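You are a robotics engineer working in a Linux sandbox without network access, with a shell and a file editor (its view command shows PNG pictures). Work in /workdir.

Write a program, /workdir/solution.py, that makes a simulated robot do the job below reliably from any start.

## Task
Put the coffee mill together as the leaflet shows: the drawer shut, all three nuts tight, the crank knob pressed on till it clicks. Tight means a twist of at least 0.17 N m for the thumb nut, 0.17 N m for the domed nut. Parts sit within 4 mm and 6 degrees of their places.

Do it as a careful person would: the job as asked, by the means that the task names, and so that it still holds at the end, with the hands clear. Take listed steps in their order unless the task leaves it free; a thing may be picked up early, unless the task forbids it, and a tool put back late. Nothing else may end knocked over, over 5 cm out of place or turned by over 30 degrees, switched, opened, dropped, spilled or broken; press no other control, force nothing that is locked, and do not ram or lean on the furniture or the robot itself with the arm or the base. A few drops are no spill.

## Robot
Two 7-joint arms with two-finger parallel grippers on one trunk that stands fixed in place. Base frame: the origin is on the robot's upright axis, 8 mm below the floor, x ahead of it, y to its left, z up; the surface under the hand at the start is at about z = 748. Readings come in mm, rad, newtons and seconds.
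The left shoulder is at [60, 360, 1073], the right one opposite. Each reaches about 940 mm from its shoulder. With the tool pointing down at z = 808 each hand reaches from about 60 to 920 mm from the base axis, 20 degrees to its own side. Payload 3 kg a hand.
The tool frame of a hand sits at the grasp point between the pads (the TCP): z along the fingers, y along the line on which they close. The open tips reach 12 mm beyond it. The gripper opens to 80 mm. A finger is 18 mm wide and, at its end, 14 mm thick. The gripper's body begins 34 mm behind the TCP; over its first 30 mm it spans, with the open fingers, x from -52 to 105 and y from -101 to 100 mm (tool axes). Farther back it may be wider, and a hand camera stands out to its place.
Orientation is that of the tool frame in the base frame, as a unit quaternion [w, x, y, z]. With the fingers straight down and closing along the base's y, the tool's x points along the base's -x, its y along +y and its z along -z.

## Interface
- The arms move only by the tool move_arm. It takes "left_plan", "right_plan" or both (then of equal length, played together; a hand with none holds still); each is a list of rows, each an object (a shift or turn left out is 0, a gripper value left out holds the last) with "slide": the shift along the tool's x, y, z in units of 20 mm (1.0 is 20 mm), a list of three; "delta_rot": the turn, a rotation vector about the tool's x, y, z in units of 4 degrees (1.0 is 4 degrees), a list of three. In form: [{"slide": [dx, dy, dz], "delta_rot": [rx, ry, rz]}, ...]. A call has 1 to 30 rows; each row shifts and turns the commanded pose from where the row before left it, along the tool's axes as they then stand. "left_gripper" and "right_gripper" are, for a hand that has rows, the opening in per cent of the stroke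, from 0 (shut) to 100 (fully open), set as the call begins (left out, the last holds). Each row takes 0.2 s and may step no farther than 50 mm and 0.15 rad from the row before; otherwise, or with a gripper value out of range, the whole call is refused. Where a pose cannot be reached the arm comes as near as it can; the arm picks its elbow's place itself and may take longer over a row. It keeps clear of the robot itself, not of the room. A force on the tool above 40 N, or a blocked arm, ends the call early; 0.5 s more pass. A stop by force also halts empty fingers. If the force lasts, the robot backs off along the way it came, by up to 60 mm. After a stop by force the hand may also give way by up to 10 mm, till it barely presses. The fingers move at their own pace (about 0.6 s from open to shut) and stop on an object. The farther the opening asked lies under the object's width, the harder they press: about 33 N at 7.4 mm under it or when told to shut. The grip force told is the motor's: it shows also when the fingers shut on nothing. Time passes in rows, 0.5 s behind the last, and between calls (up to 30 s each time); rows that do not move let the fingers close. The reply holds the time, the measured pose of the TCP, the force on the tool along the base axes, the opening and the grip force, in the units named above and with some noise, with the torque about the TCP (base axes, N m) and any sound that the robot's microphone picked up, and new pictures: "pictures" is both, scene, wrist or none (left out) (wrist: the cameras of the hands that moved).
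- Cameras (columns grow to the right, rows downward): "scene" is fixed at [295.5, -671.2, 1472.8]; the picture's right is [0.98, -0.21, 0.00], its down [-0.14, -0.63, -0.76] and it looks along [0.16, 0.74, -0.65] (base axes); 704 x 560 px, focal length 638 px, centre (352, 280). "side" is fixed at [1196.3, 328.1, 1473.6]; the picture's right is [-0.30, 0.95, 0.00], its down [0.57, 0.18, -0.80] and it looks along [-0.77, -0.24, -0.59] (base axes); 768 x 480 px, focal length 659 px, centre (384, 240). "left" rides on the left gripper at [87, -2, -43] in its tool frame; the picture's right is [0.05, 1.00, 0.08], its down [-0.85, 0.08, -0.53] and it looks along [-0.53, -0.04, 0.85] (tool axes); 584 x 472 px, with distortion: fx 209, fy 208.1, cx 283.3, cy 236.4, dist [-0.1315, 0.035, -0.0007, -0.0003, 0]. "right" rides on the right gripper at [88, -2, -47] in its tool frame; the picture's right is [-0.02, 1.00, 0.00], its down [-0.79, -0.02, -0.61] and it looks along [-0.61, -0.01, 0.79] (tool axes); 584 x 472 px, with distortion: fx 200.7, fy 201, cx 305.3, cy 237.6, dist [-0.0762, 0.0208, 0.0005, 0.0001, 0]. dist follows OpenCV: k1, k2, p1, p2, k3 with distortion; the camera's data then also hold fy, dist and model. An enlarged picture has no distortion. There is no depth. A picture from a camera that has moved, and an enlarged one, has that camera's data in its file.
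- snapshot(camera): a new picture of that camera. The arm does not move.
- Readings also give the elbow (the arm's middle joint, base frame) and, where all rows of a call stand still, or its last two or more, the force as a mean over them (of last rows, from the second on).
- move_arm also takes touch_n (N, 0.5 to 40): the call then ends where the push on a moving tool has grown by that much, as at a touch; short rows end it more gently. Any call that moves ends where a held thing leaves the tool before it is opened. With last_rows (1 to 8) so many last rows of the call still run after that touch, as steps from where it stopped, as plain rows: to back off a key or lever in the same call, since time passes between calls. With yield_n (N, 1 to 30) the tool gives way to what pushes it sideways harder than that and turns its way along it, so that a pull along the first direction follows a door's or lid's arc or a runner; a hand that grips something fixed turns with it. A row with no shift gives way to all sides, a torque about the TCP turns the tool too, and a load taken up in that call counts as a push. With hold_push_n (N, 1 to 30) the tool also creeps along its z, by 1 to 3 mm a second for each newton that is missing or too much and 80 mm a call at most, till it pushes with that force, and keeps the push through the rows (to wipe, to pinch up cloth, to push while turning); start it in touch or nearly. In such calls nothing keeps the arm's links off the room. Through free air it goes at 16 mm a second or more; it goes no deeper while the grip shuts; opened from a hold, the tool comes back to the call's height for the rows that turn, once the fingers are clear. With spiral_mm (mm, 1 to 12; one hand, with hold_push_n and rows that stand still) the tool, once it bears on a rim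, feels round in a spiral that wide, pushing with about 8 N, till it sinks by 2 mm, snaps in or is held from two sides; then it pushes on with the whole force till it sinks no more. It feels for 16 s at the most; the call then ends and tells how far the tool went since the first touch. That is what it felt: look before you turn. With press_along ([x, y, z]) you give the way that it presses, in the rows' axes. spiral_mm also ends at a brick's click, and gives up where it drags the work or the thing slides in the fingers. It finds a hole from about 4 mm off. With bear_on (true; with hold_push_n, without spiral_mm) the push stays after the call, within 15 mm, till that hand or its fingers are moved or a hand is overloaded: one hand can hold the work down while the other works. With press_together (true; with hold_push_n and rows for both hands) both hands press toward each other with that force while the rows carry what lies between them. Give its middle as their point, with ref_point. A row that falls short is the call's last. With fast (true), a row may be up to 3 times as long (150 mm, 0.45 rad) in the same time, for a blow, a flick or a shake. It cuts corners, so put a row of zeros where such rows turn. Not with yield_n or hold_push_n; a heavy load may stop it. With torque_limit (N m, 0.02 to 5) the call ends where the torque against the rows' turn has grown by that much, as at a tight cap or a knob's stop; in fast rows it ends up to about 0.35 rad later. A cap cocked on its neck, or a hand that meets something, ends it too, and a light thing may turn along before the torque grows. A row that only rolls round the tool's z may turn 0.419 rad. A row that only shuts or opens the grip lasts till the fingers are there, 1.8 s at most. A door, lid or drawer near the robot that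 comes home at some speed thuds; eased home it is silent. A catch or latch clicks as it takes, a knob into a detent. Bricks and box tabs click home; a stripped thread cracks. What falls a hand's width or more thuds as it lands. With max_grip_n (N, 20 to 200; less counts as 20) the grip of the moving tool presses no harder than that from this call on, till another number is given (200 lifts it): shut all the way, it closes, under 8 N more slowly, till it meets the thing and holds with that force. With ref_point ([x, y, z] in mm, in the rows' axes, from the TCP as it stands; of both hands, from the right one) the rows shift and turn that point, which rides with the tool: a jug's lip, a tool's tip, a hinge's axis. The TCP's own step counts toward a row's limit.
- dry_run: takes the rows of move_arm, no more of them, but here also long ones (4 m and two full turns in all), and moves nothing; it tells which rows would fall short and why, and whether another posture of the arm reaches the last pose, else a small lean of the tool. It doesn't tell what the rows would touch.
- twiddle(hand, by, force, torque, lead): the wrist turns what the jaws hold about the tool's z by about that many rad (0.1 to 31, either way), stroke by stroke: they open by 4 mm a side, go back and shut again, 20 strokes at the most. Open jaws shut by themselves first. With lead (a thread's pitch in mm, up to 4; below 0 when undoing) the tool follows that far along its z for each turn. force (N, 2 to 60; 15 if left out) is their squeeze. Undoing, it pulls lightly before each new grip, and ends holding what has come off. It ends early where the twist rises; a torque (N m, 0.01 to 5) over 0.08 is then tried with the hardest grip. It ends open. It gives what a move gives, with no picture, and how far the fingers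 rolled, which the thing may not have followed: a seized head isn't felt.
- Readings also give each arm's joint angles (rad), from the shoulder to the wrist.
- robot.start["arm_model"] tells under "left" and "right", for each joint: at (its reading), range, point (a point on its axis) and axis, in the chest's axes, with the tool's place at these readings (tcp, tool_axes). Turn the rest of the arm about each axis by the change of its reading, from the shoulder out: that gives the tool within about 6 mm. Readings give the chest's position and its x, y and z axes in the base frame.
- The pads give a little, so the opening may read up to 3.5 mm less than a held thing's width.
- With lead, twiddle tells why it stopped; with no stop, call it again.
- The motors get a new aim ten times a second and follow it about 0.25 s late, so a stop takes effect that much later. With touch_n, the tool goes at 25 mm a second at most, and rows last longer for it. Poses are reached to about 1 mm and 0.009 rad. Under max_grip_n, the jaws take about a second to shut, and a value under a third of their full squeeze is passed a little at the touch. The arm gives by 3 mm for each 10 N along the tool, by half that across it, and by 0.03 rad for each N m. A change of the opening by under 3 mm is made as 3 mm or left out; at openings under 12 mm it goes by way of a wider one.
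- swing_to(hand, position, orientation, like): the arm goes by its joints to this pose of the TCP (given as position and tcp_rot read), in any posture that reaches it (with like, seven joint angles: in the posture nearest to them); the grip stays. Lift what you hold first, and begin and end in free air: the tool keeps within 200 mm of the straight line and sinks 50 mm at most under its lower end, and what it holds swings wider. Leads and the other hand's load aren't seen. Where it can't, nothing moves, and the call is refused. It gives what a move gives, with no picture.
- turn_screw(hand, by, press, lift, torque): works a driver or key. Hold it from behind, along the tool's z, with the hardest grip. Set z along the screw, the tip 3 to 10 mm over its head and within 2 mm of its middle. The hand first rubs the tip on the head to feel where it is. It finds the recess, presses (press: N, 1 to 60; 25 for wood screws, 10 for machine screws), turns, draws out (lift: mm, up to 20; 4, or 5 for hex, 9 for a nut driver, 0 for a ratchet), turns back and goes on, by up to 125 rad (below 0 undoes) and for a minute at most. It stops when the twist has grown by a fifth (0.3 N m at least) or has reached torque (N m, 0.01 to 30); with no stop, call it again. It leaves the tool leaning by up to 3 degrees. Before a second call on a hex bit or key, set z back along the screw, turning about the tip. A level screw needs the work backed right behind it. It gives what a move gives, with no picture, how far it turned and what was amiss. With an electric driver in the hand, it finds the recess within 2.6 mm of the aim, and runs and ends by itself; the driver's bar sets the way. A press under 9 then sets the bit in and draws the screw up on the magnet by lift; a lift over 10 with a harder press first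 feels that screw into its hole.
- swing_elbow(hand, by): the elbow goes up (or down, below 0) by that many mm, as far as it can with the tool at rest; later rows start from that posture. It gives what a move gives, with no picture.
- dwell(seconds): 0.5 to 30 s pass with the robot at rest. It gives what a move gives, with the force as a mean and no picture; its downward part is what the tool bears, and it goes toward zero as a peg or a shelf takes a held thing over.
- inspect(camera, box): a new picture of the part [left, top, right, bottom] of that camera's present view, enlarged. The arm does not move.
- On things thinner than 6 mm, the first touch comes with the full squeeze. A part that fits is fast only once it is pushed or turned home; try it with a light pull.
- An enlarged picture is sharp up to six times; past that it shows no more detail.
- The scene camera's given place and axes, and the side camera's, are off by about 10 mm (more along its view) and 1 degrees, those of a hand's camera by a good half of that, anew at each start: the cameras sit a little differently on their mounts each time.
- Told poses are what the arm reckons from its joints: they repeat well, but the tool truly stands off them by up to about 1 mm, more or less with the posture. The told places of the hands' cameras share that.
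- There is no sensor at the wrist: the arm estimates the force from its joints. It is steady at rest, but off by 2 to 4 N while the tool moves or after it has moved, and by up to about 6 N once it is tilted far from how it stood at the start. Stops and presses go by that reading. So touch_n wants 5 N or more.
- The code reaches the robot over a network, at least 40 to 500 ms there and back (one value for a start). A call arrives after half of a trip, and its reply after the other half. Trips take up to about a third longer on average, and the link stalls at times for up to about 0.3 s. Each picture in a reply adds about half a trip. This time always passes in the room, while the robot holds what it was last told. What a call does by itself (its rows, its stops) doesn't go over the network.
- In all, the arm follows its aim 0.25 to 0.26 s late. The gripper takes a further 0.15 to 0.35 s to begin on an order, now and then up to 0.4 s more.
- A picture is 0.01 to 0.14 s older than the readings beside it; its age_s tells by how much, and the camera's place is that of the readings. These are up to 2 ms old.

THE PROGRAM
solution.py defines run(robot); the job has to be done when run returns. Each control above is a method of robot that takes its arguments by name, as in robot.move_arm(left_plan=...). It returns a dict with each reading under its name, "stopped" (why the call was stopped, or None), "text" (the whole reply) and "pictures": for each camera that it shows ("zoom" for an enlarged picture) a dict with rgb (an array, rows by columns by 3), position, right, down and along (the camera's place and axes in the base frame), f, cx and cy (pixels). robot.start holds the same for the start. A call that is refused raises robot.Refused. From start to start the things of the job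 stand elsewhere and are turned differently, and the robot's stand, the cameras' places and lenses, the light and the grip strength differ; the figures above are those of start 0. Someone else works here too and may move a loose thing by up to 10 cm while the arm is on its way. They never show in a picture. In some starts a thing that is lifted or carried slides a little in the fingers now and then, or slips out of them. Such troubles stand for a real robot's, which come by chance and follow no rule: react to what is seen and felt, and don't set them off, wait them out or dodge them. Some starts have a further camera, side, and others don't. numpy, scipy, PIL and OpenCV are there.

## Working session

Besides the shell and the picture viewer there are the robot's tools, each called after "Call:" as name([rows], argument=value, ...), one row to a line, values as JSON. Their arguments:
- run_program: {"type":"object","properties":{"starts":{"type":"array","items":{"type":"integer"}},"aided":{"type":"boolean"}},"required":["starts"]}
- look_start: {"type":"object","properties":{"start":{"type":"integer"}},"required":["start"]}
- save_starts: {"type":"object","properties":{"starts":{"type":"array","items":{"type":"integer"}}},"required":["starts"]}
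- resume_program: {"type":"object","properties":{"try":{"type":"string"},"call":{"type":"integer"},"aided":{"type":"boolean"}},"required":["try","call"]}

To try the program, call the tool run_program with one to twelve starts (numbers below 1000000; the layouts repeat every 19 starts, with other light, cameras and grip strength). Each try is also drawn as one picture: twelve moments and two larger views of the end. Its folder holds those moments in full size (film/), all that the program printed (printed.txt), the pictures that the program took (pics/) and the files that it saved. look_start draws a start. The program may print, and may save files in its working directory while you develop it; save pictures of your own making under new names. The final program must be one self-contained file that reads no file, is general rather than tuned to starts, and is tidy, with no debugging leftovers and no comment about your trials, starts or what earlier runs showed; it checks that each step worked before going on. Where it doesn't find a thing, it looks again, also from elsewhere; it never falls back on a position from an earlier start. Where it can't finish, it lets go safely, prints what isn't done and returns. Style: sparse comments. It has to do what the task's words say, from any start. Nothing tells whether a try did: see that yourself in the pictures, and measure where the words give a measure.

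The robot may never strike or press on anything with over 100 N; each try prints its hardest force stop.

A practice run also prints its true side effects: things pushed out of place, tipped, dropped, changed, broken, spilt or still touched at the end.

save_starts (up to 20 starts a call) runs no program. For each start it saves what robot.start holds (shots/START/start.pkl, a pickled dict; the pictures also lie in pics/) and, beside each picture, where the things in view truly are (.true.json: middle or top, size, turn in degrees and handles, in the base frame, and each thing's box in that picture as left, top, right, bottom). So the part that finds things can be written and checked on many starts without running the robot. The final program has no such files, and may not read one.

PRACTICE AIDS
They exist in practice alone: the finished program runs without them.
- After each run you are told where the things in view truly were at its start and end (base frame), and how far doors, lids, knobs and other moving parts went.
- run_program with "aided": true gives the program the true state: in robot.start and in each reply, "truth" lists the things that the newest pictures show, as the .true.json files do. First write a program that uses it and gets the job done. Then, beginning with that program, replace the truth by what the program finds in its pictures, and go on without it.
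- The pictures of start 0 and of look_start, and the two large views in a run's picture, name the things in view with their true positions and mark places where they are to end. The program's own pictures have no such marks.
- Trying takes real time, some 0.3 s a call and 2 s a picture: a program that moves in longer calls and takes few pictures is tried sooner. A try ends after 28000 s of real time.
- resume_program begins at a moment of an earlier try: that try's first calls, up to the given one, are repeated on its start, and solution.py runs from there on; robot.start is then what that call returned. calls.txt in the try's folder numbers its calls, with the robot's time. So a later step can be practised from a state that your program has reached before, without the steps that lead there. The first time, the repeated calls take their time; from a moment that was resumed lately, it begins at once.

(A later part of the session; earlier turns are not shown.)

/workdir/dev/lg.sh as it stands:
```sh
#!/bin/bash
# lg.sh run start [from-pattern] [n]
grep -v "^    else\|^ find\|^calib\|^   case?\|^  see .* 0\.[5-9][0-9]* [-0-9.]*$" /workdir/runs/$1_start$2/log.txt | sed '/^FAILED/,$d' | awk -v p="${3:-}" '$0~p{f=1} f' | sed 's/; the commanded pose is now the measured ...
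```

```bash
cd /workdir && grep -A14 "saved 428" runs/029_start1/log.txt | cut -c1-140; grep "mill \[" runs/029_start1/log.txt | awk '{printf "%s ", $NF}'; echo; dev/lg.sh 029 10 "take lid" 30 | sed 's/ vs grip.*//';  ls runs/029_start1/fit | cut -c1-4 | uniq | tail -8 | tr -s ' \n' ' '; ls runs/029_start8/fit | cut -c1-4 | uniq | tail -24 | tr -s ' \n' ' '; ls runs/029_start10/fit | cut -c1-4 | uniq | tail -12 | tr -s ' \n' ' '
```

```text
== saved 428 (7, None) t=688 n=428
take lid right 1.0 lean 0 open 14 t=688 n=428
  see lid [478.26 -39.45 743.38] yaw 3.4 tilt 0.0 0.61 0.0
  see lid [478.76 -38.99 743.37] yaw 3.1 tilt 0.0 0.63 0.0
  width 11.5 11.6 26.1 z 0.4
   > 709.4 left left hand out of reach, approached as far as the arm can: row 1
  elbow left -113 -17 [-0.27 -0.77 -0.06  2.57 -0.04  1.34 -0.31] (np.float64(1.2933496778052318), np.float64(0.5251208174152623))
  inhand [-0.54  0.41 -0.  ] yaw -0.0 tilt 1.2 0.73 11.5 vs grip [-0.98  0.46  0.22] yaw 0.1 tilt 1.2
  mill [ 0.16 -0.45  0.43] yaw -0.1 tilt 0.0 0.68
  mill [ 0.12 -0.47  1.76] yaw -0.1 tilt 0.0 0.62
  inhand [ 0.3  -0.36 -0.8 ] yaw -0.3 tilt 1.8 0.72 11.5 vs grip [0.15 0.04 0.07] yaw 0.3 tilt 0.7
  down to -0.98 [0.68 0.06] [ 0.1 -1.   5.1] t=725 n=451
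  mill [-1.    0.42  1.89] yaw 0.0 tilt 0.0 0.46
  over lid [ -0.4    0.22 126.14] yaw 0.1 tilt 0.5 [0.58, 0.57] T: d[ 0.02  0.98 -1.73] yaw 0 tilt 0
 mounted lid [2.57 0.45 0.47] t=731 n=457
0.59 0.56 0.59 0.61 0.65 0.67 0.71 0.7 0.7 0.71 0.73 0.72 0.69 0.7 0.69 0.7 0.67 0.7 0.68 0.63 0.68 0.69 0.62 0.65 0.7 0.68 0.69 0.72 0.69 0.71 0.68 0.62 0.46 0.27 0.28 
take lid left 2.7 lean 0 open 14 t=668 n=379
  width 11.6 11.7 33.9 z -0.2
  inhand [ 0.55 -0.27 -0.3 ] yaw -0.3 tilt 0.6 0.73 11.6
  mill [ 0.29 -0.3  0.77] yaw -0.3 tilt 0.0 0.65
  mill [ 0.09 -0.5  0.94] yaw 0.1 tilt 0.0 0.56
  inhand [ 0.14  0.2  -0.22] yaw 0.2 tilt 0.0 0.74 11.6
  down to 10.2 [-0.14 -0.55] [-0.1 -1.6 -0.1] t=709 n=401
  peck 0.78 [0.45 0.  ] [ 1.95 -0.24] 0.0 [ 0.8 -1.9  4.5]
  peck 1.17 [-0.45  0.15] [0.7 0.6] 1.5 [0.8 1.8 2.2]
  peck 1.58 [-0.75 -0.15] [0.34 0.52] -1.5 [ 1.4 -0.7  3. ]
  peck 1.47 [ 0.75 -0.3 ] [1.9  0.32] 0.0 [-2.1  0.6  4.5]
  peck 1.83 [-0.3  0.6] [0.54 1.52] 1.5 [ 0.3 -2.8  1.2]
  down to 5.37 [-0.33  1.97] [ 3.1 -2.  0.1] t=720 n=407
  peck -0.14 [0. 0.] [0.8  0.49] 0.0 [-0.7  0.4  3.1]
  peck -0.03 [-0.45 -0.15] [0.14 0.3 ] 1.5 [ 1.2 -2.6  4.7]
  peck 0.0 [ 0.45 -0.3 ] [ 0.55 -0.  ] -1.5 [ 0.8 -1.7  7.4]
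  peck 0.2 [-0.75  0.  ] [-0.36  1.58] 0.0 [-1.1 -0.6  5.4]
  peck 0.07 [-0.15 -0.6 ] [-0.09  1.09] 1.5 [ 2.  -1.8  4.9]
  peck -0.17 [ 1.05 -0.15] [0.55 1.44] -1.5 [-0.3 -1.  4.9]
  peck 0.77 [-0.9  0.3] [-1.17  3.14] 0.0 [ 2.1 -0.4  5.6]
  peck 0.63 [-0.9  -0.45] [-1.32  2.32] 1.5 [ 3.2 -1.5  4.5]
  peck 0.23 [ 0.45 -0.75] [0.17 1.69] -1.5 [-1.8 -1.1  5.3]
  mill [-0.24 -0.27  1.31] yaw -0.0 tilt 0.0 0.39
  over lid [ -2.39  1.71 131.26] yaw 2.1 tilt 1.8 [0.44, 0.38] 
 mounted lid [2.48 2.94 1.79] t=742 n=422
== saved 422 (6, None) t=742 n=422
take lid left 5.3 lean 0 open 14 t=742 n=422
  width 11.6 11.7 33.6 z -0.6
  inhand [-0.44  0.16  0.09] yaw 0.5 tilt 0.1 0.66 11.6
  mill [-0.87 -0.87  0.02] yaw 4.0 tilt 0.0 0.19
0446 0447 0457 0459 0461 0469 0470 0483 0135 0143 0144 0156 0159 0160 0163 0164 0169 0172 0177 0180 0185 0188 0194 0195 0198 0199 0204 0207 0212 0215 0220 0223 0384 0392 0393 0396 0397 0422 0424 0426 0435 0436 0448 0458 
```

```bash
cd /workdir && ls && wc -l src/*.py dev/*.py
```

```text
__pycache__
build.py
dev
lib0.py
pics
runs
shots
solution.py
src
start0
v
   159 src/a_geom.py
   295 src/b_vision.py
   159 src/c_parts.py
   270 src/d_arm.py
   204 src/e_bench.py
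   327 src/e_survey.py
   223 src/f_hands.py
   103 src/g_site.py
   341 src/h_fit.py
    82 src/i_job.py
    45 dev/common.py
     1 dev/config.py
     7 dev/ed.py
    55 dev/exp1.py
    54 dev/exp2.py
   197 dev/f_hands_old.py
     9 dev/fits.py
    17 dev/lay.py
    16 dev/layouts.py
    12 dev/mont.py
    75 dev/off.py
    58 dev/shape.py
    56 dev/shape2.py
    19 dev/steps.py
    40 dev/steps_a.py
     5 dev/steps_b.py
    13 dev/t.py
    10 dev/t2.py
    10 dev/t_cal.py
    16 dev/t_find.py
    21 dev/t_plan.py
    16 dev/t_q.py
     5 dev/t_q2.py
    27 dev/trace.py
    18 dev/tri.py
  2965 total
```

```bash
cd /workdir && cat src/a_geom.py src/b_vision.py
```

```text
from collections import namedtuple

import cv2
import numpy as np
from scipy.spatial import cKDTree
from scipy.spatial.transform import Rotation

EX, EY, EZ = np.eye(3)
norm = np.linalg.norm


# ---------------------------------------------------------------- poses

def rot(vector):
    return cv2.Rodrigues(np.asarray(vector, float))[0]


def rotvec(R):
    return Rotation.from_matrix(R[:3, :3]).as_rotvec()


def pose(p=(0, 0, 0), R=None):
    T = np.eye(4)
    T[:3, 3] = p
    if R is not None:
        T[:3, :3] = R[:3, :3]
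    return T


def shift(x=0.0, y=0.0, z=0.0):
    return pose((x, y, z))


def turn(axis, degrees):
    return pose(R=rot(np.asarray(axis) * np.radians(degrees)))


def inv(T):
    return pose(-T[:3, :3].T @ T[:3, 3], T[:3, :3].T)


def apply(T, points):
    return np.asarray(points, float) @ T[:3, :3].T + T[:3, 3]


def unit(v):
    return v / np.maximum(norm(v, axis=-1, keepdims=True), 1e-12)


def wrap(degrees, period=360.0):
    return (degrees + period / 2) % period - period / 2


def yaw_of(T):
    return np.degrees(np.arctan2(T[1, 0], T[0, 0]))


def angle(a, b):
    return np.degrees(np.arccos(np.clip(unit(a) @ unit(b), -1, 1)))


def nudge(T, d):
    """T shifted by d[:3] and turned about its own origin by d[3:] (degrees), in base axes."""
    return pose(T[:3, 3] + d[:3], rot(np.radians(d[3:6])) @ T[:3, :3])


# ---------------------------------------------------------------- meshes

class Mesh:
    """Triangles, and the edges between them that can show in a picture."""

    def __init__(self, vertices, triangles):
        self.V, self.F = np.asarray(vertices, float), np.asarray(triangles, int)
        self.sketches, self._edges, self._cloud = {}, None, None

    def __add__(self, other):
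        return Mesh(np.vstack([self.V, other.V]), np.vstack([self.F, other.F + len(self.V)]))

    def moved(self, T):
        return Mesh(apply(T, self.V), self.F)

    def scaled(self, factor):
        return Mesh(self.V * factor, self.F)

    def box(self, margin=0.0):
        return np.c_[self.V.min(0) - margin, self.V.max(0) + margin].reshape(1, 6)

    def corners(self, margin=0.0):
        return block(*self.box(margin)[0]).V

    def cloud(self):
        """Points spread over the surface."""
        if self._cloud is None:
            spacing = np.clip(np.ptp(self.V, axis=0).max() / 32, 3.0, 12.0)
            points = [self.V]
            for a, b, c in self.V[self.F]:
                n = int(max(norm(b - a), norm(c - a), norm(c - b)) / spacing) + 1
                i, j = np.triu_indices(n + 1)
                points.append(a + np.outer(i / n, b - a) + np.outer((j - i) / n, c - a))
            points = np.vstack(points)
            self._cloud = points[np.unique(np.round(points / spacing), axis=0, return_index=True)[1]]
        return self._cloud

    def edges(self):
        if self._edges is None:
            a, b, c = self.V[self.F].transpose(1, 0, 2)
            normals = unit(np.cross(b - a, c - a))
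            pairs = np.sort(np.vstack([self.F[:, [0, 1]], self.F[:, [1, 2]], self.F[:, [2, 0]]]), axis=1)
            order = np.lexsort(pairs.T)
            pairs, face = pairs[order], order % len(self.F)
            twin = np.flatnonzero((pairs[1:] == pairs[:-1]).all(1))
            n1, n2 = normals[face[twin]], normals[face[twin + 1]]
            bend = (n1 * n2).sum(1)
            keep = bend < 0.99999
            self._edges = pairs[twin][keep], n1[keep], n2[keep], bend[keep] < 0.6
        return self._edges


def loft(rings, closed=False):
    """A solid through rings of equally many points; a closed one has a bore instead of caps."""
    n, k = len(rings[0]), len(rings)
    i = np.arange(n)
    j = (i + 1) % n
    V, F = list(rings), []
    for lo in range(k if closed else k - 1):
        a, b = lo * n, (lo + 1) % k * n
        F += [np.c_[a + i, a + j, b + j], np.c_[a + i, b + j, b + i]]
    if not closed:
        V += [rings[0].mean(0)[None], rings[-1].mean(0)[None]]
        F += [np.c_[0 * i + k * n, j, i], np.c_[0 * i + k * n + 1, (k - 1) * n + i, (k - 1) * n + j]]
    return Mesh(np.vstack(V), np.vstack(F))


def circle(r, z, n=36, phase=0.0):
    a = (np.arange(n) + phase) * 2 * np.pi / n
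    return np.c_[r * np.cos(a), r * np.sin(a), np.full(n, float(z))]


def lathe(*profile, closed=False, n=36):
    return loft([circle(r, z, n) for r, z in profile], closed)


def oblong(x0, x1, y0, y1, z):
    return np.array([[x1, y1, z], [x0, y1, z], [x0, y0, z], [x1, y0, z]], float)


def block(x0, x1, y0, y1, z0, z1):
    return loft([oblong(x0, x1, y0, y1, z0), oblong(x0, x1, y0, y1, z1)])


def frame(a, b, z, n=32):
    """n points round a rectangle of half sizes a and b, in step with those of a circle."""
    p = circle(1.0, z, n)
    p[:, :2] *= [a, b] / np.abs(p[:, :2]).max(1, keepdims=True)
    return p


def holed_plate(a, b, r, z0, z1):
    return loft([frame(a, b, z0), frame(a, b, z1), circle(r, z1, 32), circle(r, z0, 32)], closed=True)


# ---------------------------------------------------------------- pictures

class View:
    """An undistorted picture and the pose of its camera."""

    def __init__(self, picture, blockers=()):
        self.rgb = np.asarray(picture['rgb'])
        self.f, self.centre = picture['f'], np.array([picture['cx'], picture['cy']]) - 0.5
        self.T = camera_pose(picture)
        self.size = np.array(self.rgb.shape[1::-1])
        self.blockers = list(blockers)
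        self.source = self.seen = self._slopes = None

    @property
    def eye(self):
        return self.T[:3, 3]

    def project(self, points, T=None):
        T = self.T if T is None else T
        X = (points - T[:3, 3]) @ T[:3, :3]
        return self.centre + self.f * X[..., :2] / np.maximum(X[..., 2:], 1.0)

    def rays(self, pixels):
        d = (np.asarray(pixels, float) - self.centre) / self.f
        return np.concatenate([d, np.ones_like(d[..., :1])], -1) @ self.T[:3, :3].T

    def on_level(self, pixels, z):
        d = self.rays(pixels)
        return self.eye + d * (z - self.eye[2]) / np.minimum(d[..., 2:], -1e-3)

    def inside(self, pixels, margin=3):
        within = ((pixels > margin) & (pixels < self.size - 1 - margin)).all(-1)
        return within if self.seen is None else within & (sample(self.seen, pixels) > 0)

    def per_mm(self, point):
        return self.f / max((point - self.eye) @ self.T[:3, 2], 1.0)

    def slopes(self):
        if self._slopes is None:
            image = cv2.GaussianBlur(self.rgb.astype(np.float32), (0, 0), 1.0)
            self._slopes = [np.int16(cv2.Sobel(image, -1, 1, 0, scale=8)), np.int16(cv2.Sobel(image, -1, 0, 1, scale=8)),
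                            np.int16(64 * (cv2.GaussianBlur(image.mean(2), (0, 0), 5.0) + 25.0))]
        return self._slopes

    def slope(self, pixels, normals):
        """The change of colour in the given directions and at right angles to them, and the local brightness."""
        gx, gy, level = (np.float32(sample(image, pixels)) for image in self.slopes())
        c, s = np.float32(normals[..., :1]), np.float32(normals[..., 1:])
        return norm(gx * c + gy * s, axis=-1), norm(gx * s - gy * c, axis=-1), level


def camera_pose(picture):
    u, _, vt = np.linalg.svd(np.array([picture['right'], picture['down'], picture['along']], float).T)
    return pose(picture['position'], u @ vt)


def sample(image, pixels):
    flat = np.asarray(pixels, np.float32).reshape(-1, 2)
    grid = np.zeros((len(flat) // 1024 + 1, 1024, 2), np.float32)
    grid.reshape(-1, 2)[:len(flat)] = flat
    out = cv2.remap(image, grid, None, cv2.INTER_LINEAR, borderMode=cv2.BORDER_REPLICATE)
    return out.reshape(-1, *image.shape[2:])[:len(flat)].reshape(pixels.shape[:-1] + image.shape[2:])


def mosaic(tiles, bounds, f=640.0):
    """Pictures taken from one place, joined into one that looks straight down and takes in the bounds."""
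    R = turn(EX, 180)[:3, :3]
    corners = (bounds - tiles[0].eye) @ R
    corners = f * corners[:, :2] / corners[:, 2:]
    lo = np.floor(corners.min(0))
    w, h = (corners.max(0) - lo).astype(int)
    view = View({'rgb': np.zeros((h, w, 3), np.uint8), 'f': f, 'cx': -lo[0], 'cy': -lo[1], 'position': tiles[0].eye,
                 'right': R[:, 0], 'down': R[:, 1], 'along': R[:, 2]})
    total, weight = np.zeros((h, w, 3), np.float32), np.zeros((h, w), np.float32)
    square = np.array([[-100, -100], [100, -100], [100, 100], [-100, 100]])
    for tile in tiles:
        pixels = tile.size / 2 + square
        H = cv2.getPerspectiveTransform(np.float32(pixels), np.float32(view.project(tile.eye + 300 * tile.rays(pixels))))
        inset = np.minimum.outer(*(np.minimum(np.arange(n), np.arange(n)[::-1]) for n in tile.size[::-1]))
        share = cv2.warpPerspective(np.float32(np.maximum(inset - 2, 0)), H, (w, h))
        total += cv2.warpPerspective(cv2.GaussianBlur(tile.rgb, (0, 0), 0.6), H, (w, h)) * share[..., None]
        weight += share
    view.rgb[:] = total / np.maximum(weight, 1e-6)[..., None]
    view.seen = cv2.erode(np.uint8(weight > 0) & ~silhouette(view, tiles[0].blockers), np.ones((9, 9)), borderValue=0)
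    return view


def silhouette(view, solids):
    mask = np.zeros(view.size[::-1], np.uint8)
    for mesh, T in solids:
        for triangle in np.int32(np.clip(view.project(apply(T, mesh.V)), -3e4, 3e4).round())[mesh.F]:
            cv2.fillConvexPoly(mask, triangle, 1)
    return mask


def hidden(points, eye, solids):
    """Which points lie behind one of the solids, given as (mesh, pose)."""
    d = points - eye
    reach = norm(d, axis=1)
    d = (d / reach[:, None]).astype(np.float32)
    out = np.zeros(len(points), bool)
    for mesh, T in solids:
        a, b, c = (apply(T, mesh.V) - eye)[mesh.F].transpose(1, 0, 2)
        n = np.cross(b - a, c - a)
        level = (n * a).sum(1)
        front = level < 0
        a, b, c, n, level = a[front], b[front], c[front], n[front], level[front]
        within = np.ones((len(d), len(a)), bool)
        for p, q in ((a, b), (b, c), (c, a)):
            within &= d @ unit(np.cross(q, p)).T.astype(np.float32) > -1e-7
        i, j = np.nonzero(within)
        depth = level[j] / np.minimum((d[i] * n[j]).sum(1), -1e-9)
        out[i[(depth > 0) & (depth < reach[i] - 0.4)]] = True
    return out


def outline(mesh, T, view, others=(), spacing=4.0, most=500):
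    """Points on the edges of a mesh that show in a view, and their directions, in the mesh's frame."""
    pairs, n1, n2, sharp = mesh.edges()
    sight = apply(inv(T), view.eye) - mesh.V[pairs[:, 0]]
    f1, f2 = (n1 * sight).sum(1) > 0, (n2 * sight).sum(1) > 0
    pairs = pairs[(f1 != f2) | (sharp & f1)]
    ends = view.project(apply(T, mesh.V))[pairs]
    run = np.r_[0, np.cumsum(np.minimum(norm(ends[:, 1] - ends[:, 0], axis=1), 3000))]
    at = np.arange(spacing / 2, run[-1], spacing)
    k = np.searchsorted(run, at) - 1
    part = ((at - run[k]) / (run[k + 1] - run[k]))[:, None]
    a, b = mesh.V[pairs[k, 0]], mesh.V[pairs[k, 1]]
    points = a + part * (b - a)
    world = apply(T, points)
    keep = np.flatnonzero(view.inside(view.project(world)))
    keep = keep[::len(keep) // (2 * most) + 1]
    keep = keep[~hidden(world[keep], view.eye, [(mesh, T), *others])]
    outline.last = pairs[k][keep], part[keep]  #DEV
    return points[keep], unit(b - a)[keep]


def edge_normals(view, points, directions):
    pixels = view.project(points)
    t = unit(view.project(points + 0.1 * directions) - pixels)
    return pixels, np.stack([-t[..., 1], t[..., 0]], -1)


def saturate(contrast):
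    return contrast ** 2 / (contrast ** 2 + 0.035 ** 2)


class Match:
    """The picture's edges near the outline of a mesh: up to four for each outline point."""

    def __init__(self, mesh, T, view, others, reach):
        self.view = view
        self.points, directions = outline(mesh, T, view, others)
        self.source = outline.last  #DEV
        self.pixels, self.normals = edge_normals(view, apply(T, self.points), directions @ T[:3, :3].T)
        steps = np.arange(-np.ceil(reach) - 2, np.ceil(reach) + 2.1, 0.5)
        n = self.normals[:, None]
        line = self.pixels[:, None] + n * steps[:, None]
        along = n[..., ::-1] * [1.5, -1.5]
        g, grain, level = np.mean([view.slope(line + k * along, n) for k in (-1, 0, 1)], 0)
        lo, mid, hi = g[:, :-2], g[:, 1:-1], g[:, 2:]
        contrast = (np.maximum(g - grain, 0) / level * view.inside(line, 1))[:, 1:-1] * (mid > lo) * (mid >= hi)
        place = steps[1:-1] + 0.25 * (hi - lo) / np.maximum(2 * mid - lo - hi, 1e-6) * (contrast > 0)
        best = np.argsort(-contrast, axis=1)[:, :4]
        self.offsets = np.take_along_axis(place, best, 1)
        contrast = np.take_along_axis(contrast, best, 1)
        self.strength = saturate(contrast) * np.sqrt(contrast / (contrast[:, :1] + 1e-6))

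    def across(self, pixels):
        return ((pixels - self.pixels) * self.normals).sum(1)

    def pull(self, at, sigma):
        gap = self.offsets - at[:, None]
        w = self.strength * np.exp(-0.5 * (gap / sigma) ** 2)
        total = w.sum(1)
        return (w * gap).sum(1) / (total + 1e-9), total / (total + 0.25)


def settle(matches, place, x, prior, sigmas):
    """Moves the parameters x so that the outlines, at place(x) across their edges, meet the picture's edges."""
    for sigma in sigmas:
        at = place(x)
        flat = np.concatenate(at)
        J = np.array([(np.concatenate(place(x + 1e-2 * e)) - flat) / 1e-2 for e in np.eye(len(x))]).T
        splits = np.cumsum([len(a) for a in at])[:-1]
        dx = np.zeros(len(x))
        for _ in range(6):
            pulls = [m.pull(a, sigma) for m, a in zip(matches, np.split(flat + J @ dx, splits))]
            gap, w = (np.concatenate(v) for v in zip(*pulls))
            JW = J.T * w / (3 * sigma) ** 2
            dx += np.linalg.solve(JW @ J + np.diag(prior ** -2.0), JW @ gap - (x + dx) / prior ** 2)
        x = x + dx
    return x


def fit(mesh, T, views, prior, reach, others=(), axes=None):
    """The pose near T at which a mesh meets the edges in the views, and the share of its outline found there.

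    prior: how far it may be off, as shifts (mm) and turns (degrees) along the given axes.
    reach: how far from its outline edges are sought at first (mm).
    """
    axes = np.eye(3) if axes is None else axes[:3, :3]
    x, prior = np.zeros(6), np.maximum(np.asarray(prior, float), 1e-3)
    reach = max(reach * np.mean([v.per_mm(apply(T, mesh.V.mean(0))) for v in views]), 4.0)

    def posed(x):
        return nudge(T, np.r_[axes @ x[:3], axes @ x[3:]])

    def place(x):
        return [m.across(m.view.project(apply(posed(x), m.points))) for m in matches]

    for r in np.geomspace(reach, 3.0, 2 + int(np.log2(reach / 3.0) * 1.3)):
        matches = [Match(mesh, posed(x), v, [*others, *v.blockers], r) for v in views]
        x = settle(matches, place, x, prior, [r / 2, r / 3.2])
    found = np.concatenate([m.pull(a, 1.2)[1] for m, a in zip(matches, place(x))])
    quality = found.sum() / (len(found) + 10)
    trace_fit(mesh, T, posed(x), views, others, quality)  #DEV
    return posed(x), quality


def best_fit(fits):
    return max(fits, key=lambda f: f[1])


class EdgeMap:
    """For a view that looks straight down: how well each place shows an edge of each of eight directions."""
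    SEEN = 1024

    def __init__(self, view):
        self.view, self.open = view, view.seen[::2, ::2].copy()
        gx, gy, level = map(np.float32, view.slopes())
        xx, yy, xy = (gx * gx).sum(2), (gy * gy).sum(2), (gx * gy).sum(2)
        strength = 15.49 * saturate(np.sqrt(xx + yy) / level)
        c, s = (xx - yy) / (xx + yy + 1), 2 * xy / (xx + yy + 1)
        self.layers = [cv2.dilate(np.uint8(strength * np.maximum(c * np.cos(a) + s * np.sin(a), 0) ** 2 + 0.5),
                                  np.ones((2, 2)))[::2, ::2].copy() for a in np.float32(np.arange(8) * np.pi / 4)]

    def cover(self, solid):
        self.open &= ~cv2.dilate(silhouette(self.view, [solid]), np.ones((9, 9)))[::2, ::2]

    def spread(self, pixels):
        discs = [cv2.getStructuringElement(cv2.MORPH_ELLIPSE, (2 * round(pixels * k / 2) + 1,) * 2) for k in (0.5, 1.1)]
        return np.array([(sum(cv2.dilate(layer * self.open, d) for d in discs) // 2 + np.uint16(self.SEEN)) * self.open
                         for layer in self.layers])


def sketch(mesh, sight):
    """Up to 60 points of a mesh's outline as it shows from about that direction."""
    key = tuple(np.round(unit(sight) * 3.5))
    if key not in mesh.sketches:
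        along, size = -unit(np.array(key) + 0.01), norm(np.ptp(mesh.V, axis=0))
        right = unit(np.cross(along, [0.8, 0.6, 0.01]))
        view = View({'rgb': np.zeros((400, 400, 0)), 'f': 2000, 'cx': 200, 'cy': 200, 'right': right, 'along': along,
                     'down': np.cross(along, right), 'position': mesh.corners().mean(0) - 6 * size * along})
        points, directions = outline(mesh, np.eye(4), view, most=120)
        some = np.linspace(0, len(points) - 1, 60).astype(int)
        mesh.sketches[key] = points[some], directions[some]
    return mesh.sketches[key]


def search(mesh, stances, maps, area, step, count):
    """The likeliest poses of a mesh, as (score, pose): each of the stances, shifted over the area (x0, x1, y0, y1)."""
    middle = mesh.corners().mean(0)
    layers = [m.spread(step * m.view.per_mm(apply(stances[0], middle))) for m in maps]
    offsets = np.arange(-80, 80, step)
    found = []
    for x, y in np.mgrid[area[0] + 80:area[1] + 80:160, area[2] + 80:area[3] + 80:160].reshape(2, -1).T:
        near = apply(shift(x, y) @ stances[0], middle) + oblong(-70, 70, -70, 70, 0)
        useful = [(m.view, layer) for m, layer in zip(maps, layers) if m.view.inside(m.view.project(near)).any()]
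        for T in shift(x, y) @ np.array(stances if useful else []).reshape(-1, 4, 4):
            total = seen = 0
            for view, layer in useful:
                points, directions = sketch(mesh, apply(inv(T), view.eye) - middle)
                points = apply(T, points)
                pixels, normals = edge_normals(view, points, directions @ T[:3, :3].T)
                way = np.round(np.arctan2(normals[:, 1], normals[:, 0]) * 8 / np.pi).astype(int) % 8
                moves = np.outer(view.f / (view.eye[2] - points[:, 2]), offsets)
                _, h, w = layer.shape
                columns = np.clip((pixels[:, :1] + moves + 1.5) // 2, 0, w - 1).astype(int)
                rows = np.clip((pixels[:, 1:] - moves + 1.5) // 2, 0, h - 1).astype(int)
                sums = layer.take(((way[:, None] * h + rows) * w)[:, None] + columns[..., None]).sum(0, np.uint16)
                total, seen = total + sums % EdgeMap.SEEN, seen + sums // EdgeMap.SEEN
            score = np.float32(total / 15 / (np.maximum(seen, 42) + 6))
            peaks = np.argwhere((score > 0.2) & (score >= cv2.dilate(score, np.ones((9, 9)))))
            for i, j in sorted(peaks, key=lambda p: -score[p[0], p[1]])[:3]:
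                found.append((score[i, j], shift(offsets[i], offsets[j]) @ T))
    best = []
    for score, T in sorted(found, key=lambda f: -f[0]):
        if all(norm(apply(T - other, mesh.corners()), axis=1).max() > 4 * step for _, other in best):
            best.append((score, T))
            if len(best) == count:
                break
    return best
```

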